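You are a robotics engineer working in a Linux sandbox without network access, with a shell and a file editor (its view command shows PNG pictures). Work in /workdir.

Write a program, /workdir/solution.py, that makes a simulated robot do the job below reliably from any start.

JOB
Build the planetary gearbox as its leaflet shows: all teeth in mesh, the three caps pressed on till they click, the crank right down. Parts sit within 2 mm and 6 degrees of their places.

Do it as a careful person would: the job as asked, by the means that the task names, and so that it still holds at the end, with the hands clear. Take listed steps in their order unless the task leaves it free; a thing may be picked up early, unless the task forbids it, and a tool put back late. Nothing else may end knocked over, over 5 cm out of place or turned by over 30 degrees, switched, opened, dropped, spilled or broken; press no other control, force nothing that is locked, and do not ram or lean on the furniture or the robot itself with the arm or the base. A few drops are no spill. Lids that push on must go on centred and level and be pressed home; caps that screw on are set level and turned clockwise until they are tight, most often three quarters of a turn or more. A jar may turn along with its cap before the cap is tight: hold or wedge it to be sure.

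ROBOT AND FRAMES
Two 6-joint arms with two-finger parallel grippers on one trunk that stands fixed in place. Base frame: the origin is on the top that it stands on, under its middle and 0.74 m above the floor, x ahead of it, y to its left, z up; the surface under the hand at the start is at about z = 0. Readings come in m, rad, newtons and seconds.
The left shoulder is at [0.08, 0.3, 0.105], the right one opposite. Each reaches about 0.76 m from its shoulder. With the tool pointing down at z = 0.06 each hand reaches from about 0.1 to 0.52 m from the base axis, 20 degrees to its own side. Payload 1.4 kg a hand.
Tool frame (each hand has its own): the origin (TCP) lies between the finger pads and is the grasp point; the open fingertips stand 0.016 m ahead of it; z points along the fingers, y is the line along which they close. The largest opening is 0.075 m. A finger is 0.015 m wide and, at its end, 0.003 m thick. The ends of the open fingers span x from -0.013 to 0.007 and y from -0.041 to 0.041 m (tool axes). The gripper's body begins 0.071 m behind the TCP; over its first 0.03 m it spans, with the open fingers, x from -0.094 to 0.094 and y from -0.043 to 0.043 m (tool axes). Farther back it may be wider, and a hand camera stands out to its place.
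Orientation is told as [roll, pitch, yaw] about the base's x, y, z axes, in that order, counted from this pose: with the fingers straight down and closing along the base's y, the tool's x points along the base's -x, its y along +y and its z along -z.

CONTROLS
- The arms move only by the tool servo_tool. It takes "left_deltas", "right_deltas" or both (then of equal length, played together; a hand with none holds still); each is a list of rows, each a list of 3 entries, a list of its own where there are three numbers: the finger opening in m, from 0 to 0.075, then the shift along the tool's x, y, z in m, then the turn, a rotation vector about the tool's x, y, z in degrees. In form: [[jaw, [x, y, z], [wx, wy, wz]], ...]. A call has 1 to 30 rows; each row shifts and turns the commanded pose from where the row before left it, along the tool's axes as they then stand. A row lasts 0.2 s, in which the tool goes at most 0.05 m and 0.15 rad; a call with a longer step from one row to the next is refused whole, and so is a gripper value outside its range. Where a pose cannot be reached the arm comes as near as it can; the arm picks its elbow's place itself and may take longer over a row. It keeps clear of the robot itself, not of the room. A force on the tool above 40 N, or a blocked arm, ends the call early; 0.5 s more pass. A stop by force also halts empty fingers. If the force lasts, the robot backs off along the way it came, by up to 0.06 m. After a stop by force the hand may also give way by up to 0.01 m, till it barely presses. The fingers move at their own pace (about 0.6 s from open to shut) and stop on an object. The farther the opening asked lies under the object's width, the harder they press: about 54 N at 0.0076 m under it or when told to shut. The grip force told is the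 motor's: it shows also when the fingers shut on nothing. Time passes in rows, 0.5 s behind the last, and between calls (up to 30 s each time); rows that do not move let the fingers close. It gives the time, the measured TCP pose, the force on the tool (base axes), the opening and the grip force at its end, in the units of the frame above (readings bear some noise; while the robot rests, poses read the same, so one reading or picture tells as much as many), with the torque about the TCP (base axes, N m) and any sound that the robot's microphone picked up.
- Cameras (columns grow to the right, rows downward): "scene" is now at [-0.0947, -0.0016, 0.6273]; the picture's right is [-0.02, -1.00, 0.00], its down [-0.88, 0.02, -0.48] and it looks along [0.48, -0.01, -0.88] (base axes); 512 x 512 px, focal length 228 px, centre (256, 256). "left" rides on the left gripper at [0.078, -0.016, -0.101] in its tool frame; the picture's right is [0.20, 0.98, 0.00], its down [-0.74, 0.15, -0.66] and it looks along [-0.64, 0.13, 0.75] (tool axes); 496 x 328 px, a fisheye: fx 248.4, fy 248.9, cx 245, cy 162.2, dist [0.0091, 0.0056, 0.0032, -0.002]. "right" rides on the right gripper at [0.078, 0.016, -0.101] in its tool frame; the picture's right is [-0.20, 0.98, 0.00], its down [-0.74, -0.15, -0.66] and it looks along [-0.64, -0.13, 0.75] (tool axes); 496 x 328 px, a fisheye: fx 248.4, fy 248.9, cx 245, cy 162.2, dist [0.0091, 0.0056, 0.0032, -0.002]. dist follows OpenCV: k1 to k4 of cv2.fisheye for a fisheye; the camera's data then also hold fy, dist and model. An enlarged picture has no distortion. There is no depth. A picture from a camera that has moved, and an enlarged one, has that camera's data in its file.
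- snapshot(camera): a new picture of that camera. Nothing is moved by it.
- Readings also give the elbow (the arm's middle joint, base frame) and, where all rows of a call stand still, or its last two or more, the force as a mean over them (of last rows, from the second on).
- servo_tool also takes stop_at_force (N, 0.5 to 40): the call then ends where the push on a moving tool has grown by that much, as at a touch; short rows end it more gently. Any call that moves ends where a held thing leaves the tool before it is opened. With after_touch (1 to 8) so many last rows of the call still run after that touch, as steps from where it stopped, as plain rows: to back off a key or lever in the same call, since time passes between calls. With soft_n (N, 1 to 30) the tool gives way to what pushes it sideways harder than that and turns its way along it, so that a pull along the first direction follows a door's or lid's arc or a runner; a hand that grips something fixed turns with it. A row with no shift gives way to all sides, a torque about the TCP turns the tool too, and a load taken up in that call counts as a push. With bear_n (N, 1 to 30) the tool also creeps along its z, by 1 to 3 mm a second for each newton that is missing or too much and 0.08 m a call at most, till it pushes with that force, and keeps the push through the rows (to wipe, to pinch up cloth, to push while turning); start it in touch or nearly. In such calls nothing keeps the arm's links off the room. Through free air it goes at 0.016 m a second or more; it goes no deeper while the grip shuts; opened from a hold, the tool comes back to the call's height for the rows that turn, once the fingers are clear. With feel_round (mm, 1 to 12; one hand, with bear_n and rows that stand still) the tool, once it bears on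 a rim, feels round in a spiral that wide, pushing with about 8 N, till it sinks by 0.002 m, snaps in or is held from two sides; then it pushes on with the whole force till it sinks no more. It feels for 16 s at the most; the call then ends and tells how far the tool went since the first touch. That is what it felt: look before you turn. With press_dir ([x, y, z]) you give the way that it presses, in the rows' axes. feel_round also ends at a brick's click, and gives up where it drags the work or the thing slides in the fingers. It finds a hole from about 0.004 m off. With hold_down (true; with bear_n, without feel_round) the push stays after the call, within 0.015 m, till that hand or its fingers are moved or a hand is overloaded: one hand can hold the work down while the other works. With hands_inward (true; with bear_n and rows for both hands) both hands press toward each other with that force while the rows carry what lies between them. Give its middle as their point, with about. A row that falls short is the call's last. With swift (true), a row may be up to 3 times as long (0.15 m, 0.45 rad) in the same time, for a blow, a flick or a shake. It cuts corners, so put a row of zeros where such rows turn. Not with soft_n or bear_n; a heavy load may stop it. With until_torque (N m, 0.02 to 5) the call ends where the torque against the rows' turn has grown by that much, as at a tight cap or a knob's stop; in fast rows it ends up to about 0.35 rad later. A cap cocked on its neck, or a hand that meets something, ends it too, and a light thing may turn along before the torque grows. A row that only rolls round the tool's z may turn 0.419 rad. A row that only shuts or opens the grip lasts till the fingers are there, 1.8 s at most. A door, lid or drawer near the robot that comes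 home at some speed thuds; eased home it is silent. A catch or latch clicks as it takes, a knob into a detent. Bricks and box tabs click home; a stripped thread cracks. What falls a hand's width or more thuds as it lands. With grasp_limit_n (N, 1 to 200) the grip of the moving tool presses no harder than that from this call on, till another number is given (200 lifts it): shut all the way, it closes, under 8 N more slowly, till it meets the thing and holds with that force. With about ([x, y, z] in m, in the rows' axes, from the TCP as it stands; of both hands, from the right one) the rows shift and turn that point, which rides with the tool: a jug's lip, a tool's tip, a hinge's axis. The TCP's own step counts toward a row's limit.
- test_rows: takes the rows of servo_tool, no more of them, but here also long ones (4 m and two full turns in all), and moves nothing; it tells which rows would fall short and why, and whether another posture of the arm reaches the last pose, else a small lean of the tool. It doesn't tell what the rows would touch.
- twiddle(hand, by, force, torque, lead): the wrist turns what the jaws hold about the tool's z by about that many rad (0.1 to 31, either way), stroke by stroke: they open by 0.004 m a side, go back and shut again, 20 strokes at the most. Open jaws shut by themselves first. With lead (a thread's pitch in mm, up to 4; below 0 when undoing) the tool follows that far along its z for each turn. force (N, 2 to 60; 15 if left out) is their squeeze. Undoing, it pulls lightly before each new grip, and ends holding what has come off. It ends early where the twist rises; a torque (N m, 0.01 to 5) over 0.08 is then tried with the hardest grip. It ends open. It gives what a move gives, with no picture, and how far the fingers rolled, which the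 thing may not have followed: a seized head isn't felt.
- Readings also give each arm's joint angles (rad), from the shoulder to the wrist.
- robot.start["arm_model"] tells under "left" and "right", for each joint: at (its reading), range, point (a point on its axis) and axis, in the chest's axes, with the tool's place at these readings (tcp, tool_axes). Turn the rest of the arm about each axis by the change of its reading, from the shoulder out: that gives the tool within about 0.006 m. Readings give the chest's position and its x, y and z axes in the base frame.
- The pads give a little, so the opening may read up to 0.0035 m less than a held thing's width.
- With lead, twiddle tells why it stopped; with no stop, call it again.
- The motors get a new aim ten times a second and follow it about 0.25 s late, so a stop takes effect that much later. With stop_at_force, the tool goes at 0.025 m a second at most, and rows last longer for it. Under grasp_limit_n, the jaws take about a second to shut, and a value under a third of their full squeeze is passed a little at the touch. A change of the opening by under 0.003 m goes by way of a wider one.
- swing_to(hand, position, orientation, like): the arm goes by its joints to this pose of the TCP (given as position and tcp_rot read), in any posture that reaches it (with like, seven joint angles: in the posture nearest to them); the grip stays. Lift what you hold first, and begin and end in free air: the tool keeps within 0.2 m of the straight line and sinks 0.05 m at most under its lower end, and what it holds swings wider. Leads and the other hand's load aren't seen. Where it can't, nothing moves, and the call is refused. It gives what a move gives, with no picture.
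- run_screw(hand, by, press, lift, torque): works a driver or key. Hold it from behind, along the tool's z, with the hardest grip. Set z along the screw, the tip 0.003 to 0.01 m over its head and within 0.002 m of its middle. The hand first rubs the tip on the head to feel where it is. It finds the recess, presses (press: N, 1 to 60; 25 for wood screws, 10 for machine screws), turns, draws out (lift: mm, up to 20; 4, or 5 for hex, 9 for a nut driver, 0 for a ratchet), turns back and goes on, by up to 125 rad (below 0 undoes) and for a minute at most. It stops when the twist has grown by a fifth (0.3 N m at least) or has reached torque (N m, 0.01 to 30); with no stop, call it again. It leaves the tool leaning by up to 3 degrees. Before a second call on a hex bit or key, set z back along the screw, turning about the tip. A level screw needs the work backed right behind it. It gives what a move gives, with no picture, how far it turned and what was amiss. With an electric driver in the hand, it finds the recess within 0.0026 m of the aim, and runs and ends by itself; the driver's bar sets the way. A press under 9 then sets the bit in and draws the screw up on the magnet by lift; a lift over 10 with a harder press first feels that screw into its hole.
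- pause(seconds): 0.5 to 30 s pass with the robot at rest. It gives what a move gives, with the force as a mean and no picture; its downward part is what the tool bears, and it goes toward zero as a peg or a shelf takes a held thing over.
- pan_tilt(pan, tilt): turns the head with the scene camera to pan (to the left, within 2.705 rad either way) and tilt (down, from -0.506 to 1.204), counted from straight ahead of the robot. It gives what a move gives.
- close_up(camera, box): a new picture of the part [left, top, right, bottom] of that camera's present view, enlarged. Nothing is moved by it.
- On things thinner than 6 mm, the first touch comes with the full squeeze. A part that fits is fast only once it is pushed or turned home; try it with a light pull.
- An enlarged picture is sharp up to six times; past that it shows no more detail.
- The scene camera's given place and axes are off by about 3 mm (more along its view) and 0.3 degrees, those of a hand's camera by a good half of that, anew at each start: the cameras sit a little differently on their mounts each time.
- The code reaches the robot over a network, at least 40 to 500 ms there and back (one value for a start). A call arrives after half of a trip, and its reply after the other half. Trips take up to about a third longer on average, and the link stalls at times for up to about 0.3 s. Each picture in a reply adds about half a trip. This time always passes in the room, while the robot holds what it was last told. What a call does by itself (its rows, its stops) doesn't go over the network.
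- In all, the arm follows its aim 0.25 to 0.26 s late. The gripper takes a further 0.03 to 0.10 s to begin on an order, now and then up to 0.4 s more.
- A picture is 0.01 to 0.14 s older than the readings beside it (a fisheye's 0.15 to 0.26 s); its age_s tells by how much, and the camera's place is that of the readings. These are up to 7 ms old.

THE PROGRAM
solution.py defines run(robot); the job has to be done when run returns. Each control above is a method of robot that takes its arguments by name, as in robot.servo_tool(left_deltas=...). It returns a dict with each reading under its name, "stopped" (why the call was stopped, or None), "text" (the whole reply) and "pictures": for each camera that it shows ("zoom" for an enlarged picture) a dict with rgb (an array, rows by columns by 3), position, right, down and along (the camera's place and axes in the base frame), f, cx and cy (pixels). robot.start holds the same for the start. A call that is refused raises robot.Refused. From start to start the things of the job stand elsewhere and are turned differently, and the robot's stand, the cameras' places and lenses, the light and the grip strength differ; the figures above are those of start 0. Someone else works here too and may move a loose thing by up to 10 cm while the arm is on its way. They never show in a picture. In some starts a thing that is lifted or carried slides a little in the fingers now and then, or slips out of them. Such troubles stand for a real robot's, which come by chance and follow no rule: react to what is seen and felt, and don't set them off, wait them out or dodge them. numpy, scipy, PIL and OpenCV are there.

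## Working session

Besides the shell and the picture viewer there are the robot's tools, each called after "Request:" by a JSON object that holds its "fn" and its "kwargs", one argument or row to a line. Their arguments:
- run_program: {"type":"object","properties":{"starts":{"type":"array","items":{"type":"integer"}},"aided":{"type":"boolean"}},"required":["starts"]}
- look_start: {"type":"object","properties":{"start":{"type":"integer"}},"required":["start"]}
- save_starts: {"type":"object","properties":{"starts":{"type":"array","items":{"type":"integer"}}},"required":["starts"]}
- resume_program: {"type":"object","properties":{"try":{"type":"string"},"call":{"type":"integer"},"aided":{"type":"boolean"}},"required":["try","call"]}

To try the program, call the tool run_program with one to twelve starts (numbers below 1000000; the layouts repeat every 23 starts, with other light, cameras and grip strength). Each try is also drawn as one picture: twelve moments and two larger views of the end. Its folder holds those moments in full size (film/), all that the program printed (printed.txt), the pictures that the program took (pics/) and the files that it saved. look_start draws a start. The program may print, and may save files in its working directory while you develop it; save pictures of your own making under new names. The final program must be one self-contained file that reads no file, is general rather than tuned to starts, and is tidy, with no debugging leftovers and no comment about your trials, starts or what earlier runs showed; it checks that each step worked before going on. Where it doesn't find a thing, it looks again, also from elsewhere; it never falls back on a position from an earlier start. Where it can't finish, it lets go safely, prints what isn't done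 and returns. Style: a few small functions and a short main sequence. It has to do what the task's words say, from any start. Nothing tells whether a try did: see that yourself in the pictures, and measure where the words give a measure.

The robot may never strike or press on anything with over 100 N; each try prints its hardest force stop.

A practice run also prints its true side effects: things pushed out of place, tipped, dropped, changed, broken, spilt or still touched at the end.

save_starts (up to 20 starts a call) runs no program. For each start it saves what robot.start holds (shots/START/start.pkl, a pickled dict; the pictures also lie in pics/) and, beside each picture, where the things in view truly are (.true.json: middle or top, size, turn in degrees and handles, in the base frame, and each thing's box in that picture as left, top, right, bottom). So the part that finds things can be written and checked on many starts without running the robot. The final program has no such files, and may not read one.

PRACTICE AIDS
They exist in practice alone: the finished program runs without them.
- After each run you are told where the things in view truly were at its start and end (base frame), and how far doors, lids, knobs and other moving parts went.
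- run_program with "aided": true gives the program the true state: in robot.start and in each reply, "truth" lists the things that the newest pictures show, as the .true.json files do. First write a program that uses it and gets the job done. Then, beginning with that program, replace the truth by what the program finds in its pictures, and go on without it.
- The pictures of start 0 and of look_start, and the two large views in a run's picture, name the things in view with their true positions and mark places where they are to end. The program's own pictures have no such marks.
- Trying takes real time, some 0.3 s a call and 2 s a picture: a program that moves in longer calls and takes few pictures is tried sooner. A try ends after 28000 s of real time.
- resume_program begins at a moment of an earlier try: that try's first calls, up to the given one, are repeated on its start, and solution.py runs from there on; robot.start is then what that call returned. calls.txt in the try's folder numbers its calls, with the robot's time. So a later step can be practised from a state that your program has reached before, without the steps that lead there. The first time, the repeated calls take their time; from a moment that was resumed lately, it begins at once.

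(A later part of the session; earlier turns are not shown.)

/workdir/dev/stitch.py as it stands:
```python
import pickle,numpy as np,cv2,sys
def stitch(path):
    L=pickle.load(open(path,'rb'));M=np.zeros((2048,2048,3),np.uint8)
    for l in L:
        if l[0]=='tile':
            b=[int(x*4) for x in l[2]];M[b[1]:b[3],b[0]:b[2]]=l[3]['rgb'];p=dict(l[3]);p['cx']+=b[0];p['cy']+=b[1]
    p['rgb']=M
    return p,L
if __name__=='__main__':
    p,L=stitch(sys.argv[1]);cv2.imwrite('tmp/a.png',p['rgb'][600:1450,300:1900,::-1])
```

```bash
cd /workdir && cat src/60_bench.py src/65_steps.py src/70_plan.py
```

```text
# ---------------------------------------------------------------- what is known of the bench

PARKING = [{"left": (0.9, 0.4, 1.25), "right": (-2.3, 0.4, 1.25)},
           {"left": (2.2, 0.4, 1.25), "right": (-1.2, -0.5, 2.0)},
           {"left": (1.2, -0.5, 2.0), "right": (0.3, 0.1, 1.45)}]


def column(x, y, radius, height):
    return lathe([(radius, z) for z in range(0, height + 1, 10)], 24, (x, y)).reshape(-1, 3)


ROBOT_POINTS = np.vstack([column(0, 0, 52, 20), column(0, 0, 30, 350),
                          *[column(60, y, 38, 130) for y in (300, -300)]])


class Bench:
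    """The arms, the base with the parts fitted so far, the loose parts, and what else is in the way."""

    def __init__(self, robot):
        self.robot, self.arms = robot, [Arm(robot, "left"), Arm(robot, "right")]
        self.base, self.fitted, self.loose, self.pegs, self.tried = None, [], [], [], []
        self.clutter, self.vacant, self.hold = np.zeros((0, 3)), None, None

    def assembly(self):
        return [self.base, *self.fitted]

    def obstacles(self, but=None):
        parts = [part for part in self.assembly() + self.loose if part and part is not but]
        return np.vstack([ROBOT_POINTS, self.clutter, *[part.points for part in parts]])

    def travel(self, arm, goal):
        points = self.obstacles()
        arm.rise()
        arm.sweep(goal, points[points[:, 2] > 0.065])

    def park(self, arm, variant=0):
        q = np.r_[PARKING[variant][arm.side], 1.45, 0, 0]
        if abs(q - arm.q).max() > 0.15:
            self.travel(arm, forward(arm.foot, q + arm.offset))

    def approach(self, arm, tool):
        """Brings one arm above a pose, with the other out of its way."""
        self.park(self.arms[arm is self.arms[0]])
        self.travel(arm, overhead(tool))

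    def panorama(self):
        """The table as the scene camera sees it, put together from enlarged tiles."""
        whole = self.robot.start["pictures"]["scene"]
        view, size = View(whole, camera_pose(whole)), len(whole["rgb"])
        uv = view.project(frame(), np.mgrid[-0.04:0.56:0.02, -0.72:0.48:0.02, 0:1].reshape(3, -1).T)
        rgb = np.zeros((4 * size, 4 * size, 3), np.uint8)
        for i, j in np.unique(uv[view.covers(uv)] * 4 // size, axis=0).astype(int) * size:
            tile = self.robot.close_up(camera="scene", box=[int(v) // 4 for v in (i, j, i + size, j + size)])["pictures"]["zoom"]
            rgb[j:j + size, i:i + size] = tile["rgb"]
            whole = dict(tile, rgb=rgb, cx=tile["cx"] + i, cy=tile["cy"] + j)
        return View(whole, camera_pose(whole), colour_cast(rgb))

    def survey(self, wanted, variant=0):
        """Parks the arms and finds the base and the wanted kinds of part with the scene camera."""
        for arm in self.arms:
            self.park(arm, variant)
        self.read(Plan(self.panorama()), wanted)

    def read(self, plan, wanted):
        bases = find(BASE, plan)
        if not bases:
            raise Trouble("the base is not to be seen")
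        found, untouched = bases[0].pose, not self.fitted
        self.base = self.base or Part(BASE, found, 0.0)
        self.put_base(frame((*found[:2, 3], 0)) @ rz(yaw(found)))
        self.loose = []
        for kind in dict.fromkeys(wanted):
            parts = [Part(kind, raised(f.pose, -found[2, 3])) for f in find(kind, plan, floor=kind.peg) if f.score > 0.65]
            for part in parts if untouched else ():
                lay_flat(part, plan.view)
            self.loose += [part for part in parts if self.is_new(part)][:wanted.count(kind)]
        self.pegs += [part.middle for part in self.loose if part.floor]
        self.map_clutter(plan)

    def loose_part(self, kind, wanted):
        """The part of a kind that is nearest to the base; if none is known, the table is searched."""
        for variant in range(len(PARKING) + 1):
            parts = [part for part in self.loose if part.kind is kind]
            if parts:
                return min(parts, key=lambda part: norm(part.middle - self.base.middle))
            if variant < len(PARKING):
                self.survey(wanted, variant)
        raise Trouble(f"no {kind.name} is to be seen")

    def is_new(self, part, but=None):
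        twins = [o for o in self.fitted + self.loose if o.kind.colour == part.kind.colour and o.kind is not RING and o is not but]
        return norm(part.middle - self.base.middle) < 0.56 and all(norm((part.middle - o.middle)[:2]) > 0.013 for o in twins)

    def map_clutter(self, plan):
        """Takes what is neither wood nor a known part for an obstacle; the leaflets rise from their edges."""
        other = np.uint8(plan.seen & ~plan.masks["wood"])
        eye = plan.view.pose[:3, 3]
        for points in (part.points[::5] for part in self.assembly() + self.loose):
            for i, j in (shadow(points, eye) - TABLE_CORNER) / MM:
                cv2.circle(other, (int(j), int(i)), 10, 0, -1)
        other = cv2.morphologyEx(cv2.morphologyEx(other, cv2.MORPH_OPEN, np.ones((5, 5))), cv2.MORPH_CLOSE, np.ones((9, 9)))
        self.vacant = cv2.distanceTransform(np.uint8(plan.seen & (other == 0)), cv2.DIST_L2, 5) * MM
        _, labels, boxes, _ = cv2.connectedComponentsWithStats(other)
        leaflet = (boxes[:, 4] > 5000) & (boxes[:, 1] * MM + TABLE_CORNER[0] > 0.3)
        heights = np.where(leaflet[labels], 2.0 * np.cumsum(leaflet[labels], 0), 30 * other)[::4, ::4] * MM
        self.clutter = np.c_[np.argwhere(heights) * 4 * MM + TABLE_CORNER, heights[heights > 0].clip(0, 0.27)]

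    def put_base(self, pose):
        change = pose @ inv(self.base.pose)
        for part in self.assembly():
            part.pose = change @ part.pose

    def screens(self, arm, part, also=()):
        """What may hide a part from a hand camera."""
        near = self.assembly() if norm(part.middle - self.base.middle) < 0.2 else []
        return [arm.fingers()] + [(other.kind.mesh, other.pose) for other in [*also, *near] if other is not part]

    def track(self, arm, part, views, within, also=()):
        """Where a part is in the hand camera's views, given that it is about where it was."""
        mesh, screens = part.kind.mesh, self.screens(arm, part, also)
        pivot, best = frame(part.middle, arm.tool[:3, :3]), Fit(part.pose, 0.0, 0.0)
        for k, turned in enumerate([frame()] * 2 + [R(a * DEG) for a in (8, -8, 20, -20) for R in (ry, rz, rx)]):
            guess = slide(mesh, pivot @ turned @ inv(pivot) @ part.pose, views[0], screens, within)
            best = max(best, fit(mesh, guess, views, screens, (16, 10, 6, 4, 3, 2) if k else (10, 5, 3, 2)), key=lambda f: f.score)
            if best.score > 0.6:
                break
        if best.score < 0.42:
            raise Trouble(f"the {part.kind.name} is not where it was")
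        return best.pose

    def see_base(self, arm, views, within, also=()):
        self.put_base(slide(BASE.mesh, self.base.pose, views[0], self.screens(arm, self.base, also), within))
        self.put_base(self.track(arm, self.base, views, 4 * MM, also))
        correction = arm.level_by(self.base)
        self.put_base(correction @ self.base.pose)
        for view in views:
            view.pose = correction @ view.pose

    def see_fitted(self, arm, views, kind, also=()):
        for part in self.fitted:
            if part.kind is kind:
                fits = [fit(kind.mesh, part.pose @ rz(a), views, self.screens(arm, part, also), (6, 3, 2)) for a in kind.spins(10 * DEG)]
                part.pose = max(fits, key=lambda f: f.score).pose


def lay_flat(part, view):
    """Sets a part that the scene camera saw about level exactly onto the table or its peg."""
    kind, eye = part.kind, view.pose[:3, 3]
    if tilt(part.pose) < 6 * DEG or kind is CAP:
        part.floor = kind.peg if part.pose[2, 3] > kind.peg / 2 else 0.0
        middle = eye + (part.middle - eye) * (part.floor + kind.middle[2] - eye[2]) / (part.middle[2] - eye[2])
        part.pose = frame(middle) @ rz(yaw(part.pose)) @ frame(-kind.middle)
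# ---------------------------------------------------------------- the leaflet's steps

POSTS = [frame(apply(rz(TAU / 4 + k * TAU / 3), (33.75 * MM, 0, 0))) for k in range(3)]


def bearing_of(pose):
    return np.arctan2(pose[1, 3], pose[0, 3])


class Step:
    """One part to fit, at a height on the base (mm). Its gates are the heights above that at which it enters
    something, each with how well it has to be aimed; it is let go at a height, or pressed with some forces (N)."""

    def __init__(self, kind, height, gates, let_go=0.0, post=frame(), presses=()):
        self.kind, self.seat, self.let_go, self.presses = kind, raised(post, height * MM), let_go * MM, presses
        self.gates, self.entry = np.array(gates) * MM, gates[0][0] * MM
        self.meets = {PLANET: RING, SUN: PLANET, CRANK: SUN}.get(kind)

    def places(self, bench):
        """All poses in which the part sits right, its teeth in the gaps of those already fitted."""
        def fitted(kind):
            return [inv(bench.base.pose) @ part.pose for part in bench.fitted if part.kind is kind]

        seat, count = self.seat, self.kind.repeats or 24
        if self.kind is PLANET:
            ring = fitted(RING)[0]
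            outward = bearing_of(seat - ring)
            seat = seat @ rz(outward + (42 * (yaw(ring) - outward) + np.pi) / 15)
        elif self.kind is SUN:
            phases = [27 * bearing_of(planet) - 15 * yaw(planet) for planet in fitted(PLANET)]
            seat, count = seat @ rz(np.angle(np.exp(1j * np.array(phases)).sum()) / 12), 12
        elif self.kind is CRANK:
            sun = fitted(SUN)[0]
            seat, count = frame((*apply(sun, 0.05 * UP)[:2], 0)) @ seat @ rz(yaw(sun)), 6
        return [bench.base.pose @ seat @ rz(k * TAU / count) for k in range(count)]

    def nearest_place(self, bench, pose):
        return min(self.places(bench), key=lambda place: abs(yaw(inv(place) @ pose)))


STEPS = [Step(BEARING, 8.5, [(3.2, 0.35)]),
         Step(RING, 16, [(6.1, 0.7)]),
         *[Step(PLANET, 16, [(29, 1.6), (15, 0.6)], 7.5, post) for post in POSTS],
         Step(SUN, 9, [(14.2, 0.5)]),
         Step(CARRIER, 31, [(32, 2), (20, 0.6)], 0.5),
         *[Step(CAP, 35.5, [(9.5, 0.5)], 0, post, (10, 16, 22, 28, 34)) for post in POSTS],
         Step(CRANK, 51, [(12, 0.6)], presses=(10, 16, 22, 28))]
# ---------------------------------------------------------------- choosing an arm and a grasp

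Grasp = namedtuple("Grasp", "pose width cost")
Move = namedtuple("Move", "cost arm grasp start goal")
SPREAD, RELEASE, CRAMPED = 12 * MM, 6 * MM, 100
JOINT_MARGIN = np.array([0.05, 0.05, 0.15, 0.03, 0.1, 0.15])
BODY_CORNERS = np.array([(x, y, -71) for x in (-94, 94) for y in (-45, 45)]) * MM


def grasps(part):
    """Tool poses, in a part's axes, that hold it with the hand coming from above."""
    for (point, heading, depth, width) in part.kind.holds:
        upright = frame(point * MM) @ rz(heading)
        if abs((part.pose @ upright)[2, 1]) > 0.35:
            continue
        for lean in np.arange(-180, 180, 10 if tilt(part.pose) < 1 else 5) * DEG:
            tip = np.array([1 - 3 * np.sin(2 * lean), 0, 15.7 - depth + 2.5 * abs(np.sin(2 * lean))]) * MM
            pose = upright @ ry(lean) @ FINGERS_DOWN @ frame(-tip)
            if (part.pose @ pose)[2, 2] < -0.7:
                hidden = apply(inv(pose), part.kind.middle)[0] < -0.024
                yield Grasp(pose, width * MM, 100 * (np.sin(lean) / depth)**2 + 2 * hidden)


def strain(arm, tool, width, opening, headroom, obstacles):
    """How awkward it is to work at a tool pose; infinite if joints or obstacles forbid it."""
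    low, high = arm.solve(tool), arm.solve(raised(tool, headroom))
    leeway = (np.array([low - LOWEST, high - LOWEST, HIGHEST - low, HIGHEST - high]) / JOINT_MARGIN).min()
    if leeway < -1:
        return np.inf
    fingers, body = clearance(tool, width, opening, obstacles)
    body = min(body, apply(tool, BODY_CORNERS)[:, 2].min() - 3 * MM)
    if fingers < -5 * MM or body < 0:
        return np.inf
    beside = clearance(raised(tool, 2 * MM), width, opening, obstacles)[0]
    return (CRAMPED * (leeway < 1 or fingers < 0 or body < 6 * MM) + max(0, 3 - beside / (2.5 * MM))**2
            + max(0, 2 - body / 0.015)**2 + 4 * max(0, 0.9 - low[2]) + (low[5] / 1.8)**4 + 2 * (1 - tool[2, 2]**2)
            + 20 * tool[2, 1]**2)


def nearby(points, pose):
    return points[norm(points[:, :2] - pose[:2, 3], axis=1) < 0.11 + points[:, 2].clip(0, 0.15)]


def ways_to_take(bench, part, obstacles):
    """Moves that take a part, the best first; those like one that failed rank lower."""
    points, moves = nearby(obstacles, part.pose), []
    for grasp in grasps(part):
        tool = part.pose @ grasp.pose
        shunned = 4 * sum(norm(T[:3, 3] - tool[:3, 3]) < 0.015 and norm(T - tool) < 0.5 for T in bench.tried)
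        for arm in bench.arms:
            cost = grasp.cost + shunned + strain(arm, tool, grasp.width, grasp.width + SPREAD, 0.012, points)
            if cost < CRAMPED:
                moves.append(Move(cost + 0.7 * min(1, 2 * norm(arm.tool - overhead(tool))), arm, grasp, tool, None))
    return sorted(moves, key=lambda move: move.cost)


def direct_move(bench, ways, step, obstacles, limit=CRAMPED):
    """The best of some ways to hold a part in which it can be put in its place, if there is one."""
    goals, best, known = step.places(bench), Move(limit, None, None, None, None), {}
    points = nearby(obstacles, goals[0])
    for cost, arm, grasp, start, _ in ways:
        for goal in goals if cost < best.cost else ():
            tool = raised(goal, step.let_go + MM) @ grasp.pose
            key = arm, tuple(np.round(tool[:3], 2).flat)
            if key not in known:
                known[key] = 1.5 * strain(arm, tool, grasp.width, grasp.width + RELEASE, step.entry - step.let_go + 3 * MM, points)
            if cost + known[key] < best.cost:
                if not arm.reaches(start):
                    break
                if arm.reaches(tool):
                    best = Move(cost + known[key], arm, grasp, start, goal)
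                else:
                    known[key] = np.inf
    return best if best.arm else None


def vacant_spots(bench, part, arm):
    """Free places on the table for a part, within reach of this arm and of the one nearest to the base."""
    cells = np.argwhere(bench.vacant[::20, ::20] > part.kind.radius + 0.012) * 20 * MM + TABLE_CORNER
    room = KDTree(bench.obstacles(part)[:, :2]).query(cells)[0] - part.kind.radius
    for peg in bench.pegs:
        room = np.minimum(room, norm(cells - peg[:2], axis=1) - 0.1 - part.kind.radius)
    fitter = min(bench.arms, key=lambda a: abs(norm(a.foot - bench.base.middle) - 0.3))
    cost = 0.2 * norm(cells - part.middle[:2], axis=1) + 2 * (0.04 - room).clip(0)
    cost += sum((abs(norm(cells - a.foot[:2], axis=1) - 0.3) - 0.08).clip(0) for a in (arm, fitter))
    return [cells[k] for k in np.argsort(cost) if room[k] > 0.01 and cells[k, 0] > 0.14][:16:2]


def ways_to_right(part, takes):
    """Ways to take a part, each with an attitude that the hand can lean it to and in which it falls upright."""
    ways = []
    for move in takes:
        poses = [ry(lean * DEG) @ FINGERS_DOWN @ inv(move.grasp.pose) for lean in range(-50, 51, 2)]
        amiss = abs(np.array([tilt(T) for T in poses]) - part.kind.rest_tilt) / DEG
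        best = np.argmin(amiss + 0.6 * (abs(np.arange(-50, 51, 2)) / 40)**10)
        if amiss[best] < (10 if part.kind.rest_tilt else 30) or tilt(part.pose) > 135 * DEG:
            ways.append((move._replace(cost=move.cost + amiss[best]), poses[best]))
    return sorted(ways, key=lambda way: way[0].cost)


def detour_move(bench, part, takes, step, limit=CRAMPED):
    """The best way to put a part down elsewhere, or more upright, so that it can be taken anew."""
    kind, points, moves = part.kind, bench.obstacles(part), []
    righting = ways_to_right(part, takes)
    ways = righting or [(move, part.pose) for move in takes]
    for arm in bench.arms:
        own = list(islice((way for way in ways if way[0].arm is arm and arm.reaches(way[0].start)), 4))
        for spot in vacant_spots(bench, part, arm):
            near = nearby(points, frame((*spot, 0)))
            for (cost, _, grasp, start, _), attitude in own:
                foot = np.r_[apply(attitude, kind.middle)[:2], apply(attitude, kind.mesh.vertices)[:, 2].min()]
                for goal in (frame((*spot, 0)) @ rz(k * TAU / 12) @ frame(-foot) @ attitude for k in range(12)):
                    down = strain(arm, goal @ grasp.pose, grasp.width, grasp.width + SPREAD, 0.012, near)
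                    moves += [Move(cost + down, arm, grasp, start, goal)] * bool(down < limit)
    if not moves:
        raise Trouble(f"no way to take the {kind.name}")
    moves.sort(key=lambda move: move.cost)
    for k in np.unique(np.geomspace(1, len(moves), 20).astype(int)) - 1:
        after = Part(kind, moves[k].goal)
        anew = ways_to_take(bench, after, points)
        if direct_move(bench, anew, step, points) if righting else ways_to_right(after, anew):
            return moves[k]
    return moves[0]


def best_move(bench, part, step, takes, limit=CRAMPED):
    return direct_move(bench, takes, step, bench.obstacles(part), limit) or detour_move(bench, part, takes, step, limit)
```

```bash
cd /workdir && cat src/80_take.py src/85_place.py dev/log.py dev/resume.py dev/run1.py tools/build.sh tools/brief.py tools/show.py tools/sub.py
```

```text
# ---------------------------------------------------------------- taking a part

def spot(bench, arm, part):
    """Finds a loose part under the hand."""
    for margin in (0.025, 0.12):
        plan = Plan(arm.look(part.points, margin))
        found = [Part(part.kind, f.pose) for f in find(part.kind, plan, bench.screens(arm, part), part.points[:, 2].min())]
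        found = [new for new in found if bench.is_new(new, part)]
        if found:
            new = min(found, key=lambda new: norm(new.middle - part.middle))
            part.floor = part.floor if norm(new.middle - part.middle) < 0.03 else None
            part.pose = new.pose
            if part.floor is not None:
                part.pose = arm.level_by(part) @ part.pose
            return
    raise Trouble(f"the {part.kind.name} is gone")


def go_to(bench, part, step):
    """Brings the best arm above a part and gives the move, planned on what its hand camera sees."""
    arm = None
    for _ in range(5):
        move = best_move(bench, part, step, ways_to_take(bench, part, bench.obstacles(part)))
        way = between(move.arm.tool, overhead(part.pose @ move.grasp.pose))
        if move.arm is arm and norm(way[:2]) < 0.04 and abs(way[5]) < 0.6:
            return move
        arm, move.arm.jaw = move.arm, OPEN
        bench.approach(arm, part.pose @ move.grasp.pose)
        spot(bench, arm, part)
    raise Trouble(f"no hand gets above the {part.kind.name}")


def take(bench, arm, part, grasp):
    """Steers the open fingers round a part, grips it and lifts it."""
    arm.jaw = grasp.width + SPREAD
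    bench.tried.append(part.pose @ grasp.pose)
    above = part.points[:, 2].max() - (part.pose @ grasp.pose)[2, 3] + 0.022
    for height, tolerance in ((above, 2.5 * MM), (0, max(0.9 * MM, 0.05 * part.kind.radius))):
        for _ in range(4):
            arm.settle(raised(part.pose @ grasp.pose, height), 0.7 * tolerance)
            part.pose = bench.track(arm, part, [arm.look(part.points, 8 * MM)], 8 * MM)
            note("reach", twist(inv(part.pose @ grasp.pose) @ arm.tool), arm)
            if norm(between(arm.tool, raised(part.pose @ grasp.pose, height))[:3]) < min(tolerance, height + 1.2 * MM):
                break
    part.floor = None
    bench.hold = Hold(bench, arm, part, grasp)
    arm.set_jaw(grasp.width - 8 * MM)
    bench.hold.check()
    arm.move(raised(arm.tool, 0.014), 4 * MM, free=False)
    arm.rise()


class Hold:
    """A part in a hand."""

    def __init__(self, bench, arm, part, grasp):
        self.bench, self.arm, self.part, self.width, self.in_hand = bench, arm, part, grasp.width, inv(grasp.pose)

    def check(self):
        self.part.pose = self.arm.tool @ self.in_hand
        if self.arm.gap < self.width - 5.5 * MM:
            self.bench.hold = None
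            raise Trouble(f"the {self.part.kind.name} is not in the hand")

    @property
    def point(self):
        return (self.arm.tool @ self.in_hand)[:3, 3]

    def tool_for(self, pose):
        return pose @ inv(self.in_hand)

    def miss(self, place):
        """Shift and turn of the part from a place on the base."""
        return twist(inv(self.bench.base.pose @ place) @ self.part.pose)

    def see_part(self):
        self.check()
        view = self.arm.look(self.part.points, 10 * MM)
        self.part.pose = self.bench.track(self.arm, self.part, [view], 6 * MM)
        self.in_hand = inv(self.arm.tool) @ self.part.pose
        return view

    def see_both(self, within=6 * MM):
        """Measures the part in the hand and the base under it."""
        self.see_part()
        views = [self.arm.look(self.bench.base.points, 5 * MM)]
        self.check()
        self.bench.see_base(self.arm, views, within, [self.part])
        self.check()
        return views

    def let_go(self, opening):
        self.bench.hold = None
        self.arm.set_jaw(self.width + opening)
        self.arm.move(raised(self.arm.tool, 0.012), 5 * MM, free=False)
# ---------------------------------------------------------------- putting it in its place

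ENTERED = 1.3 * MM


def put_down(hold, goal):
    """Sets the held part on the table, to be taken anew."""
    arm = hold.arm
    hold.bench.approach(arm, hold.tool_for(goal))
    hold.see_part()
    arm.move(hold.tool_for(raised(goal, 8 * MM)))
    arm.move(hold.tool_for(raised(goal, -2 * MM)), 2 * MM, free=False)
    hold.check()
    hold.let_go(SPREAD)


def bring(hold, step, goal):
    """Carries the held part over the base; gives its place there, in step with the teeth as they now stand."""
    bench, arm = hold.bench, hold.arm
    place = inv(bench.base.pose) @ goal
    bench.approach(arm, hold.tool_for(goal))
    hold.see_both(0.025)
    arm.move(hold.tool_for(raised(bench.base.pose @ place, step.entry + 0.012)))
    bench.see_fitted(arm, hold.see_both(), step.meets, [hold.part])
    return inv(bench.base.pose) @ step.nearest_place(bench, bench.base.pose @ place)


def take_aim(hold, gate, tolerance):
    """Hovers just above a gate, so that a dip of the shoulder leads into it."""
    bench, arm, kind = hold.bench, hold.arm, hold.part.kind
    for k in range(7):
        miss = hold.miss(gate)
        note("aim", miss, arm)
        if miss[2] < -ENTERED:
            return
        slant = norm(miss[3:5])
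        if 0.6 * MM + slant * kind.radius < miss[2] < 7 * MM and norm(miss[:2]) < 3.5 * MM and slant < 1.5 * DEG:
            J, spin = arm.motion(hold.point), -miss[5] * (kind.repeats and abs(miss[5]) > 0.7 * DEG)
            way = (bench.base.pose @ gate)[:3, 3] - hold.point - spin * J[:3, 5]
            wrist = solve(J[:3, [1, 3, 4]], way)[1:]
            if norm(J[:2, 3:5] @ wrist) < tolerance * (1 + k / 6) and not spin:
                return
            arm.trim_wrist(np.r_[wrist, spin], np.r_[0.65 * tolerance / norm(J[:2, 3:5], axis=0), 5e-3])
        else:
            arm.settle(hold.tool_for(bench.base.pose @ raised(gate, 4 * MM)), 1.8 * MM)
        hold.see_both()


def thread(hold, gate, tolerance):
    """Dips the held part through a gate; where it meets the rim it is rocked, then lifted and aimed a little aside."""
    def entered():
        hold.see_both()
        note("dip", hold.miss(gate), hold.arm)
        return hold.miss(gate)[2] < -ENTERED

    for k in range(7):
        take_aim(hold, gate @ frame(apply(rz(2.4 * k), (0.3 * MM * np.sqrt(max(0, k - 1)), 0, 0))), tolerance)
        hold.arm.dip(hold.point, hold.miss(gate)[2] + 4 * MM)
        if entered():
            return
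        hold.arm.bear(hold.point, 5, 0.02)
        if entered():
            return
        hold.arm.dip(hold.point, -4 * MM)
        hold.see_both()
    raise Trouble(f"the {hold.part.kind.name} does not go in")


def lower(hold, place):
    """Slides the held part down to a place, rocking it where it sticks."""
    for force in (0, 5, 8):
        if hold.miss(place)[2] < MM:
            break
        if force:
            hold.arm.bear(hold.point, force, 0.018)
        hold.arm.move(hold.tool_for(hold.bench.base.pose @ raised(place, -1.5 * MM)), 2 * MM, free=False)
        hold.see_both()
        note("lower", hold.miss(place), hold.arm)


def press(hold, place, forces):
    for force in forces:
        hold.arm.bear(hold.point, force)
        hold.see_both()
        note("press %d" % force, hold.miss(place), hold.arm)


def inspect(bench, arm, part, step):
    """Whether a part that was let go sits in its place."""
    arm.jaw = OPEN
    arm.move(raised(arm.tool, max(0.045, part.points[:, 2].max()) + 0.022 - arm.tool[2, 3]))
    part.pose = raised(part.pose, -step.let_go)
    bench.see_base(arm, [arm.look(bench.base.points, 5 * MM)], 6 * MM, [part])
    part.pose = bench.track(arm, part, [arm.look(part.points, 14 * MM)], 8 * MM)
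    miss = twist(inv(step.nearest_place(bench, part.pose)) @ part.pose)
    note("sits", miss, arm)
    return norm(miss[:2]) < 1.5 * MM and miss[2] < 1.3 * MM and norm(miss[3:5]) < 3.5 * DEG


def attempt(bench, step, wanted):
    """One go at a step; true if its part now sits in its place."""
    if not bench.hold:
        part = bench.loose_part(step.kind, wanted)
        move = go_to(bench, part, step)
        take(bench, move.arm, part, move.grasp)
    hold = bench.hold
    hold.see_part()
    as_held = [Move(0, hold.arm, Grasp(inv(hold.in_hand), hold.width, 0), None, None)]
    goal = best_move(bench, hold.part, step, as_held, np.inf).goal
    if norm(goal[:2, 3] - bench.base.pose[:2, 3]) > 0.05:
        put_down(hold, goal)
        return False
    place = bring(hold, step, goal)
    for height, tolerance in step.gates:
        thread(hold, raised(place, height), tolerance)
    lower(hold, raised(place, step.let_go))
    press(hold, place, step.presses)
    hold.let_go(RELEASE)
    if not inspect(bench, hold.arm, hold.part, step):
        return False
    bench.loose.remove(hold.part)
    bench.fitted.append(hold.part)
    return True
import pickle, time, traceback, sys, types
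np.set_printoptions(precision=1, suppress=True, linewidth=200, floatmode='fixed')
DEV = dict(n=0, calls=0, step='', log=open('looks.pkl', 'wb'), txt=open('dev.txt', 'w'), moves=open('moves.pkl', 'wb'))
ALL = {k.name: k for k in (BASE, BEARING, RING, PLANET, SUN, CARRIER, CAP, CRANK)}
def say(*a):
    print(*a, file=DEV['txt'], flush=True)
def fmt(v): return ' '.join('%.1f' % x for x in v)
def note(tag, miss, arm):
    r = arm.reply
    say('  ', tag, '#%d' % DEV['n'], '[%s | %s]' % (fmt(miss[:3] * 1e3), fmt(miss[3:] / DEG)), 'F', fmt(r[arm.side + '_wrist_force']), 'g%.1f' % (arm.gap * 1e3), 's %.2f %.2f' % (DEV.get('spart', 0), DEV.get('sbase', 0)))
def pack(views): return [(cv2.imencode('.png', v.rgb.astype(np.uint8))[1], v.f, v.centre, v.pose, v.cast) for v in views]
_track = Bench.track
def track(self, arm, part, views, within, also=(), **k):
    DEV['n'] += 1; guess = part.pose; pose = None; DEV['score'] = 0
    try:
        pose = _track(self, arm, part, views, within, also, **k)
        return pose
    finally:
        DEV['sbase' if part.kind is BASE else 'spart'] = DEV['score']
        pickle.dump(dict(n=DEV['n'], step=DEV['step'], kind=part.kind.name, guess=guess, pose=pose, score=DEV['score'], gap=arm.gap, tool=arm.tool, q=arm.q, side=arm.side,
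            views=pack(views), call=DEV['calls'], within=within,
            others=[(o.kind.name, o.pose) for o in [*also, *self.assembly()] if o is not part]), DEV['log']); DEV['log'].flush()
Bench.track = track
_find = find
def find(kind, plan, others=(), floor=0.0):
    r = _find(kind, plan, others, floor)
    if len(plan.view.rgb) < 600:
        DEV['n'] += 1
        say('   find #%d' % DEV['n'], kind.name, ['%s t%.0f s%.2f' % (fmt(f.pose[:3, 3] * 1e3), tilt(f.pose) / DEG, f.score) for f in r])
        pickle.dump(dict(n=DEV['n'], step=DEV['step'], kind='find ' + kind.name, views=pack([plan.view]), floor=floor, found=[f.pose for f in r], call=DEV['calls']), DEV['log'])
    return r
_read = Bench.read
def read(self, plan, *a):
    _read(self, plan, *a)
    say('  survey call', DEV['calls'], ['%s %.0f %.0f t%.0f' % (p.kind.name[:4], *p.middle[:2] * 1e3, tilt(p.pose) / DEG) for p in [self.base] + self.loose])
Bench.read = read
_fit = fit
def fit(*a, **k):
    r = _fit(*a, **k); DEV['score'] = max(DEV.get('score', 0), r.score)
    return r
_note = Arm.note
def armnote(self, reply):
    _note(self, reply)
    pickle.dump((DEV['calls'], DEV['step'], self.side, getattr(self, 'aim', self.q), self.q, self.bias, {k: v for k, v in reply.items() if k not in ('pictures', 'truth', 'arm_model')}), DEV['moves']); DEV['moves'].flush()
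    extra = {k: v for k, v in reply.items() if not k.startswith(('left', 'right', 'chest', 'head', 'text', 'time', 'truth', 'pictures', 'arm_model')) and v}
    if extra: say('   call %d t%.0f' % (DEV['calls'], reply['time']), extra)
Arm.note = armnote
_take = take
def take(bench, arm, part, grasp):
    say('  take', arm.side, fmt(part.pose[:3, 3] * 1e3), 'tilt %.0f lean %.0f' % (tilt(part.pose) / DEG, 180 - tilt(grasp.pose) / DEG), 'off', fmt(arm.offset / DEG), 'bias', fmt(arm.bias * 1e3))
    return _take(bench, arm, part, grasp)
class Counting:
    def __init__(self, robot): self._r = robot
    def __getattr__(self, name):
        a = getattr(self._r, name)
        if name in ('start', 'Refused'): return a
        def call(**k):
            DEV['calls'] += 1
            return a(**k)
        return call
CLASSES = {c.__name__: c for c in (Bench, Arm, Part, Hold)}
class Saver(pickle.Pickler):
    def persistent_id(self, o):
        if isinstance(o, Kind): return 'k' + o.name
        if isinstance(o, Counting): return 'r'
        if isinstance(o, type) and o.__name__ in CLASSES: return 'c' + o.__name__
def load(path, robot):
    u = pickle.Unpickler(open(path, 'rb'))
    u.persistent_load = lambda s: robot if s == 'r' else (ALL if s[0] == 'k' else CLASSES)[s[1:]]
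    return u.load()
_attempt = attempt
def attempt(bench, step, *a):
    DEV['step'] = STEPS.index(step)
    say(DEV['step'], step.kind.name, 'call', DEV['calls'], 't%.0f cpu%.0f' % (max(x.reply['time'] for x in bench.arms), time.process_time()))
    with open('ckpt_%d.pkl' % DEV['calls'], 'wb') as f: Saver(f).dump(bench)
    try:
        return _attempt(bench, step, *a)
    except Trouble as e:
        say('TROUBLE', e, '#%d call %d' % (DEV['n'], DEV['calls']), '<'.join(f.name for f in traceback.extract_tb(e.__traceback__)[:1:-1]))
        raise
RESUME = None
def run(robot):
    robot = Counting(robot)
    if RESUME:
        bench = load('/workdir/runs/%s/ckpt_%d.pkl' % RESUME, robot); DEV['calls'] = RESUME[1]
    else:
        bench = Bench(robot)
        for arm in bench.arms:
            say('fingers', arm.find_own_fingers())
    for k, step in list(enumerate(STEPS))[len(bench.fitted):]:
        for tries in range(3):
            try:
                if attempt(bench, step, [s.kind for s in STEPS[k:]]):
                    break
            except Trouble as e:
                return
        else:
            return
_run = run
def run(robot):
    try: _run(robot)
    except Exception: say(traceback.format_exc()[-900:])
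#!/bin/bash
cd /workdir
python3 - "$@" <<'PY'
import glob,sys
core='\n\n'.join(open(f).read() for f in sorted(glob.glob('src/*.py')))
open('core.py','w').write(core)
open('solution.py','w').write('\n\n'.join([core]+[open(f).read() for f in sys.argv[1:]]))
compile(open('solution.py').read(),'solution.py','exec')
PY
import sys,glob,re
# brief.py RUN [start] [from-step]: compact view of dev.txt
for d in sorted(glob.glob('/workdir/runs/%s*'%sys.argv[1])):
    print('==',d.split('/')[-1]);out=[];cnt={}
    def flush():
        if out or cnt:print(' '.join(out),' '.join('%s*%d'%x for x in cnt.items()))
        out.clear();cnt.clear()
    for l in open(d+'/dev.txt'):
        w=l.split()
        if not w or l.startswith('fingers True'):continue
        if re.match(r'\d+ [a-z]',l):flush();out.append(re.sub(r' gear| cpu\d+','',l.strip()).replace('call ','c'))
        elif w[0] in('aim','dip','reach','lower','bear','press','find','survey'):cnt[w[0]]=cnt.get(w[0],0)+1
        elif w[0]=='take':out.append('%s t%s l%s'%(w[1][0].upper(),w[6],w[8]))
        elif w[0]=='sits':out.append(re.search(r'#\d+ \[.*\]',l)[0])
        elif w[0]=='call':out.append(re.sub(r'[{}\']','',' '.join(w[3:]))[:60])
        else:out.append(l.strip()[:150])
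    flush()
import sys;sys.path.insert(0,'/workdir/dev')
from common import *
# show.py cols scale run:n,n,... ...
ims=[]
for a in sys.argv[3:]:
    run,ns=a.split(':');L=looks(run)
    for n in ns.split(','):
        raw=n.endswith('r');l=L[int(n.rstrip('r'))];V=views_of(l)
        if l['kind'].startswith('find'):items,S=[(KINDS[l['kind'][5:]].mesh,T) for T in l['found']],[]
        else:
            S=screens_of(l);items=[(KINDS[l['kind']].mesh,l['guess'] if l['pose'] is None else l['pose']),S[0]];S=S[1:]
        im=overlay(V[0],[] if raw else items,float(sys.argv[2]),S,0.7);cv2.putText(im,'%s #%s'%(run,n),(4,14),0,.45,(255,255,0));ims.append(im)
save('/workdir/tmp/a.png',ims,int(sys.argv[1]))
"""edit helper: sub(file, old, new); fn(file, name, newtext) replaces a def/class by name"""
import re,glob
def path(f):return glob.glob(f'/workdir/src/{f}*')[0] if '/' not in f else f
def sub(f,old,new):
    p=path(f);s=open(p).read();assert s.count(old)==1,(f,old,s.count(old));open(p,'w').write(s.replace(old,new))
def fn(f,name,new):
    p=path(f);L=open(p).read().split('\n');I=[i for i,l in enumerate(L) if re.match(r'\s*(def|class) %s\b'%name,l)];assert len(I)==1,(f,name,I)
    i=I[0];ind=len(L[i])-len(L[i].lstrip());j=i+1
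    while j<len(L) and (not L[j].strip() or len(L[j])-len(L[j].lstrip())>ind):j+=1
    if new.strip():
        while not L[j-1].strip():j-=1
    open(p,'w').write('\n'.join(L[:i]+(new.strip('\n').split('\n') if new.strip() else [])+L[j:]))
```

```bash
cd /workdir && cat dev/common.py; ls runs/018_start6 runs/018_start9; python3 tools/brief.py 018_start6 | tail -150
```

```text
import sys;sys.path[:0]=['/workdir','/workdir/dev']
from core import *
import pickle,json,time,glob
from stitch import stitch
from vis import save
np.set_printoptions(precision=2,suppress=True,linewidth=200)
NAMES={'gearbox base':'base','red-sealed bearing':'bearing','ring gear':'ring','planet gear':'planet','sun gear':'sun','three-armed carrier':'carrier','post cap':'cap','crank':'crank'}
def truth(start):
    out=[]
    for t in json.load(open(f'/workdir/shots/{start%23}/pics/000_scene.true.json'))['things']:
        if t['name'] in NAMES:
            k=NAMES[t['name']];T=frame([*t['centre'][:2],max(0,t['foot_top_z'][0])])@rz(t['yaw']*DEG)
            if k=='crank':T=T@frame((-.022,0,0))
            if k=='carrier':T=T@frame((0,-.013,0))
            out.append((k,T,t['tilt']))
    return out
def overlay(view,items,scale=1.5,others=(),gamma=1):
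    im=cv2.resize((255*(view.rgb/255)**gamma).astype(np.uint8),None,fx=scale,fy=scale,interpolation=cv2.INTER_CUBIC)
    for k,(m,T) in enumerate(items):
        P,n,_=m.outline(T,view,[x for j,x in enumerate(items) if j!=k]+list(others))
        for u in (view.project(T,P)+0.5)*scale-0.5:
            cv2.circle(im,tuple(int(x) for x in np.round(u*16)),9,[(0,255,0),(0,255,255),(255,0,255)][k%3],-1,cv2.LINE_AA,4)
    return im
def read_tool(reply, side):
    R = Rotation.from_euler("xyz", reply[side + "_tcp_rot"]).as_matrix()
    return frame(reply[side + "_position"], R) @ FINGERS_DOWN

KINDS={k.name:k for k in (BASE,BEARING,RING,PLANET,SUN,CARRIER,CAP,CRANK)}
def looks(run):
    out=[]
    with open(f'/workdir/runs/{run}/looks.pkl','rb') as f:
        while True:
            try: out.append(pickle.load(f))
            except Exception: break
    return {l['n']:l for l in out}
def views_of(l):
    return [View(dict(rgb=cv2.imdecode(p,1),f=f,cx=c[0]+.5,cy=c[1]+.5),T,cast) for p,f,c,T,cast in l['views']]
def screens_of(l):
    return [(finger_mesh(l['gap']),l['tool'])]+[(KINDS[n].mesh,T) for n,T in l['others'] if norm(T[:3,3]-l['guess'][:3,3])<.2]
def pic(path):
    d=json.load(open(path.replace('.png','.json')));d['rgb']=cv2.imread(path)[...,::-1].copy()
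    return d
def moves(run):
    out=[]
    with open(f'/workdir/runs/{run}/moves.pkl','rb') as f:
        while True:
            try: out.append(pickle.load(f))
            except Exception: break
    return out
def ints(v):return ' '.join('%4d'%round(x) for x in v)
def panoramas(run):
    """stitched scene views of a run, in order"""
    out=[];last=-9
    for f in sorted(glob.glob(f'/workdir/runs/{run}/pics/*_zoom.json'),key=lambda f:int(f.split('/')[-1].split('_')[0])):
        d=json.load(open(f));n=int(f.split('/')[-1].split('_')[0])
        if d['position'][2]<0.55:continue
        if not out or any((t['cx'],t['cy'])==(d['cx'],d['cy']) for t in out[-1]):out.append([])
        last=n;out[-1].append(pic(f.replace('.json','.png')))
    V=[]
    for tiles in out:
        rgb=np.zeros((2048,2048,3),np.uint8)
        for t in tiles:
            i,j=(int(round((1024-t[k])/512))*512 for k in('cx','cy'));rgb[j:j+512,i:i+512]=t['rgb'];w=dict(t,rgb=rgb,cx=t['cx']+i,cy=t['cy']+j)
        V.append(View(w,camera_pose(w),colour_cast(rgb)))
    return V
class Fake:
    def __init__(s,start):s.start=pickle.load(open(f'/workdir/shots/{start%23}/start.pkl','rb'))
    def test_rows(s,**k):return dict(text='')
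runs/018_start6:
calls.txt
ckpt_116.pkl
ckpt_182.pkl
ckpt_2.pkl
ckpt_246.pkl
ckpt_320.pkl
ckpt_402.pkl
ckpt_459.pkl
ckpt_525.pkl
ckpt_625.pkl
ckpt_68.pkl
dev.txt
film
film.png
looks.pkl
moves.pkl
pics
printed.txt
solution.py

runs/018_start9:
calls.txt
ckpt_2.pkl
dev.txt
film
film.png
looks.pkl
moves.pkl
pics
printed.txt
solution.py
== 018_start6
0 bearing c2 t0 R t1 l0 #19 [-0.3 0.3 0.3 | -0.0 -0.1 -2.1] survey*1 find*1 reach*5 aim*3 dip*1
1 ring c68 t83 R t0 l0 #37 [-0.3 0.8 -0.6 | -0.0 0.2 0.0] find*1 reach*2 aim*3 dip*1 lower*1
2 planet c116 t131 R t0 l0 #59 [0.0 -0.2 1.0 | 0.1 -0.0 0.7] find*1 reach*2 aim*5 dip*2 lower*1
3 planet c182 t200 R t0 l0 #82 [-0.4 -0.1 0.8 | -0.1 -0.2 1.7] find*1 reach*3 aim*5 dip*2 lower*1
4 planet c246 t266 R t1 l0 #106 [-0.7 -0.0 1.3 | -0.0 0.1 1.3] find*1 reach*4 aim*5 dip*2 lower*1
4 planet c320 t336 R t0 l20 #131 [-0.1 -0.3 1.1 | 0.1 -0.1 0.1] find*1 reach*5 aim*5 dip*2 lower*1
5 sun c402 t425 R t1 l0 #149 [0.5 0.8 1.1 | 0.0 -0.1 0.0] find*1 reach*2 aim*3 dip*1 lower*1
6 carrier c459 t479 R t0 l0 #175 [0.3 0.0 0.4 | -0.3 0.1 -0.1] find*1 reach*4 aim*6 dip*2 lower*1
7 cap c525 t550 R t1 l10 heard: snap #208 [0.0 -0.1 -0.1 | 0.1 0.0 5.4] find*1 reach*5 aim*2 dip*1 lower*3 bear*7 press*5
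8 cap c625 t666 R t2 l0 heard: snap TROUBLE the cap is not where it was #256 call 768 track<track<inspect find*1 reach*8 aim*7 dip*1 lower*3 bear*7 press*5
```

```bash
cd /workdir && sed -n '/^7 cap/,$p' runs/018_start6/dev.txt | cut -c1-130; cat runs/018_start9/dev.txt | cut -c1-250; python3 tools/show.py 3 0.9 018_start6:254,255,256,256r,208 018_start9:8
```

```text
7 cap call 525 t550 cpu31
   find #176 cap ['431.4 -209.7 -1.3 t1 s0.93']
  take right 430.4 -210.3 -0.2 tilt 1 lean 10 off -0.6 -0.4 0.2 -1.8 1.5 -1.0 bias 1.0 -0.5 0.1 -2.5 -0.9 0.4
   reach #177 [2.0 -1.0 -14.5 | 0.1 0.3 -0.9] F -0.8 -0.2 -1.0 g27.7 s 0.63 0.78
   reach #178 [-2.9 -0.1 4.6 | -1.8 6.0 -3.2] F 0.8 -0.2 -1.3 g27.7 s 0.62 0.78
   reach #179 [-0.9 1.4 -1.1 | 3.0 1.4 -21.4] F 2.7 1.1 -0.2 g27.7 s 0.57 0.78
   reach #180 [0.0 -2.0 0.5 | -2.4 0.3 -0.8] F 0.5 0.3 0.1 g27.7 s 0.52 0.78
   reach #181 [4.5 0.4 -1.9 | 1.8 -7.5 -2.2] F 1.0 0.6 0.0 g27.7 s 0.49 0.78
   aim #186 [0.5 -0.7 14.0 | 0.4 0.9 -1.3] F 0.0 -0.5 0.2 g14.4 s 0.65 0.82
   aim #188 [0.5 1.3 4.2 | 0.2 -0.2 -0.7] F -2.0 -0.7 -0.5 g14.4 s 0.63 0.81
   dip #190 [0.2 0.0 -1.9 | -1.1 -0.1 -0.3] F 0.5 -1.7 -0.1 g14.4 s 0.64 0.78
   lower #192 [0.2 -0.2 5.1 | -0.0 -0.5 -0.1] F 2.3 1.9 5.8 g14.4 s 0.63 0.79
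   bear #192 [0.0 0.0 0.0 | 0.0 0.0 0.0] F 0.5 0.0 5.6 g14.4 s 0.63 0.79
   lower #194 [0.4 0.1 5.0 | 0.2 -0.3 -0.3] F 2.0 2.3 7.6 g14.4 s 0.62 0.79
   bear #194 [0.0 0.0 0.0 | 0.0 0.0 0.0] F 1.6 0.0 9.8 g14.4 s 0.62 0.79
   lower #196 [1.8 2.1 -0.5 | 0.5 -0.6 0.1] F -2.3 -0.8 -0.1 g14.4 s 0.62 0.74
   bear #196 [0.0 0.0 0.0 | 0.0 0.0 0.0] F 0.2 0.4 7.9 g14.4 s 0.62 0.74
   press 10 #198 [-0.1 -0.4 1.4 | -1.7 2.1 -0.4] F -0.8 -0.6 2.2 g14.4 s 0.62 0.78
   call 600 t640 {'heard': 'snap'}
   bear #198 [0.0 0.0 0.0 | 0.0 0.0 0.0] F 2.0 0.9 14.7 g14.4 s 0.62 0.78
   press 16 #200 [-0.9 -1.9 2.1 | -3.9 1.3 -21.3] F -0.4 -0.3 -0.3 g14.4 s 0.69 0.80
   bear #200 [0.0 0.0 0.0 | 0.0 0.0 0.0] F 2.1 1.1 21.6 g14.4 s 0.69 0.80
   press 22 #202 [-0.6 -1.3 1.2 | -3.0 1.3 -22.0] F -0.4 0.4 0.3 g14.4 s 0.76 0.79
   bear #202 [0.0 0.0 0.0 | 0.0 0.0 0.0] F 0.7 0.0 25.8 g14.4 s 0.76 0.79
   press 28 #204 [-0.7 -1.6 1.7 | -3.2 1.1 -22.1] F -0.3 -0.5 0.0 g14.4 s 0.75 0.79
   bear #204 [0.0 0.0 0.0 | 0.0 0.0 0.0] F -0.5 -1.0 29.9 g14.4 s 0.75 0.79
   press 34 #206 [-0.3 -0.6 0.3 | -1.7 1.1 -22.5] F 0.8 0.1 2.4 g14.4 s 0.75 0.79
   sits #208 [0.0 -0.1 -0.1 | 0.1 0.0 5.4] F 0.5 -0.2 -0.3 g74.5 s 0.92 0.79
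8 cap call 625 t666 cpu39
   find #209 cap ['422.9 -154.5 -2.0 t2 s0.92']
  take right 421.4 -155.0 -0.6 tilt 2 lean 0 off -0.7 -1.0 1.0 -2.4 1.7 -0.8 bias 0.8 0.2 -0.6 -3.2 -1.7 -1.5
   reach #210 [-5.1 -0.4 -12.3 | -2.0 6.2 2.3] F -1.5 -0.6 -0.1 g27.7 s 0.59 0.79
   reach #211 [5.3 1.2 -18.9 | 1.6 -6.1 -3.1] F -0.2 0.6 -0.8 g27.7 s 0.45 0.79
   reach #212 [-6.5 -0.3 -11.6 | -1.5 5.7 1.4] F -1.9 -0.7 0.1 g27.7 s 0.59 0.79
   reach #213 [-2.7 -1.2 -13.3 | -0.3 2.4 1.2] F 1.0 1.1 0.5 g27.7 s 0.49 0.79
   reach #214 [6.6 0.5 -5.6 | 1.4 -8.0 -2.2] F 0.5 0.4 0.0 g27.7 s 0.45 0.79
   reach #215 [-4.6 0.0 3.8 | -1.6 6.7 0.7] F -2.6 -0.3 1.4 g28.1 s 0.49 0.79
   reach #216 [4.5 0.7 -4.4 | 1.2 -7.0 -3.0] F -0.4 -1.9 -0.1 g27.7 s 0.46 0.79
   reach #217 [-5.5 0.5 4.4 | -1.6 8.0 -5.7] F 1.0 -0.3 4.1 g28.1 s 0.48 0.79
   aim #222 [0.7 0.0 13.1 | -0.6 0.7 -0.0] F -0.6 0.5 2.0 g14.8 s 0.51 0.59
   aim #224 [-1.1 -1.0 6.2 | -0.5 -9.9 -3.7] F 1.4 0.8 -0.3 g14.8 s 0.55 0.60
   aim #226 [0.6 0.9 6.6 | 0.4 -7.6 -1.7] F -2.9 0.2 -1.4 g14.8 s 0.52 0.63
   aim #228 [3.0 -0.1 1.0 | 0.2 6.9 -2.3] F 0.8 0.1 0.2 g14.8 s 0.52 0.85
   aim #230 [-1.6 0.2 4.6 | 0.5 0.6 -21.6] F 2.0 0.6 0.3 g14.8 s 0.54 0.76
   aim #232 [-0.1 0.8 7.1 | 1.9 -8.5 -23.5] F 0.8 0.4 -0.6 g14.8 s 0.51 0.73
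   aim #234 [2.4 -0.1 -1.2 | -2.9 7.5 -2.6] F -0.7 -0.7 -0.7 g14.8 s 0.55 0.82
   dip #238 [-2.7 -1.1 -3.4 | -0.9 2.3 -6.8] F -0.5 -0.4 3.3 g14.8 s 0.55 0.90
   lower #240 [-1.9 -1.5 5.9 | -0.0 -0.0 -2.2] F 2.1 0.7 5.7 g14.8 s 0.57 0.87
   bear #240 [0.0 0.0 0.0 | 0.0 0.0 0.0] F -0.8 -0.5 4.9 g14.8 s 0.57 0.87
   lower #242 [-0.6 -1.1 5.8 | -0.1 -0.3 20.0] F 0.8 0.3 7.3 g14.8 s 0.56 0.87
   bear #242 [0.0 0.0 0.0 | 0.0 0.0 0.0] F 0.3 0.5 8.7 g14.8 s 0.56 0.87
   lower #244 [0.0 0.5 5.8 | -0.4 -0.4 1.6] F -1.4 -0.6 5.4 g14.8 s 0.56 0.68
   bear #244 [0.0 0.0 0.0 | 0.0 0.0 0.0] F -0.1 -0.3 2.8 g14.8 s 0.56 0.68
   press 10 #246 [-1.0 0.2 1.9 | -1.2 2.3 5.4] F -0.4 0.4 0.9 g14.8 s 0.61 0.67
   call 743 t810 {'heard': 'snap'}
   bear #246 [0.0 0.0 0.0 | 0.0 0.0 0.0] F 0.8 0.1 13.7 g14.8 s 0.61 0.67
   press 16 #248 [-0.6 -0.0 0.3 | -1.1 1.9 6.6] F -0.6 -1.3 -0.4 g14.8 s 0.82 0.70
   bear #248 [0.0 0.0 0.0 | 0.0 0.0 0.0] F -1.1 0.1 20.1 g14.8 s 0.82 0.70
   press 22 #250 [-0.6 -0.0 0.2 | -1.1 1.9 6.9] F -0.6 -0.7 -0.9 g14.8 s 0.82 0.69
   bear #250 [0.0 0.0 0.0 | 0.0 0.0 0.0] F -0.9 -0.6 26.0 g14.8 s 0.82 0.69
   press 28 #252 [-0.6 -0.0 0.3 | -1.2 1.9 6.6] F 0.7 -1.0 -0.1 g14.8 s 0.82 0.71
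   bear #252 [0.0 0.0 0.0 | 0.0 0.0 0.0] F -0.1 0.0 30.9 g14.8 s 0.82 0.71
   press 34 #254 [-0.6 -0.0 0.2 | -1.1 1.8 6.1] F 0.3 -1.1 4.0 g14.8 s 0.82 0.71
TROUBLE the cap is not where it was #256 call 768 track<track<inspect
fingers True
fingers True
0 bearing call 2 t0 cpu0
  survey call 16 ['base 143 -126 t0', 'bear 163 -267 t0', 'ring 327 90 t0', 'plan 208 129 t0', 'plan 187 51 t0', 'plan 19 97 t0', 'sun  237 -427 t0', 'carr 278 -315 t0', 'cap 205 -14 t0', 'cap 259 -135 t0', 'cap 371 -29 t0', 'cran 314 -178 t0']
   find #1 bearing ['163.1 -278.4 21.5 t1 s0.63']
  take right 161.2 -278.4 21.0 tilt 1 lean 20 off -0.0 0.2 0.2 0.1 0.1 0.0 bias 1.4 -0.4 0.1 0.0 0.2 -2.7
   reach #2 [0.7 -8.0 -8.3 | -3.9 -3.1 -1.6] F 0.0 0.6 0.0 g33.5 s 0.83 0.00
   reach #3 [3.4 -0.5 -5.1 | 1.0 0.0 -3.6] F -0.7 -0.6 -0.4 g33.5 s 0.85 0.00
   reach #4 [3.0 -0.7 -9.2 | 0.5 -0.5 -1.7] F 0.0 0.0 -0.7 g33.5 s 0.85 0.00
   reach #5 [-2.5 -4.0 -3.7 | -9.2 15.6 -6.2] F -0.3 -0.2 1.0 g33.5 s 0.54 0.00
   reach #6 [5.1 3.0 6.2 | 8.7 -15.4 6.2] F 0.3 -0.7 0.2 g33.5 s 0.71 0.00
   reach #7 [-5.5 2.3 -4.2 | 2.4 11.3 -17.9] F -0.6 0.7 -1.2 g33.5 s 0.53 0.00
   reach #8 [1.1 -0.4 1.0 | 1.9 -12.6 0.1] F 0.1 1.1 -0.7 g33.5 s 0.71 0.00
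   call 106 t87 {'stopped': 'stopped in row 5 (right hand): the held thing left the tool; the commanded pose is now the measured one', 'stopped in row 5 (right hand)': 'the held thing left the tool; the commanded pose is now the measured one'}
TROUBLE the right arm stopped: stopped in row 5 (right hand): the held thing left the tool; the commanded pose is now the measured one #8 call 106 play<follow<move<take<take
```

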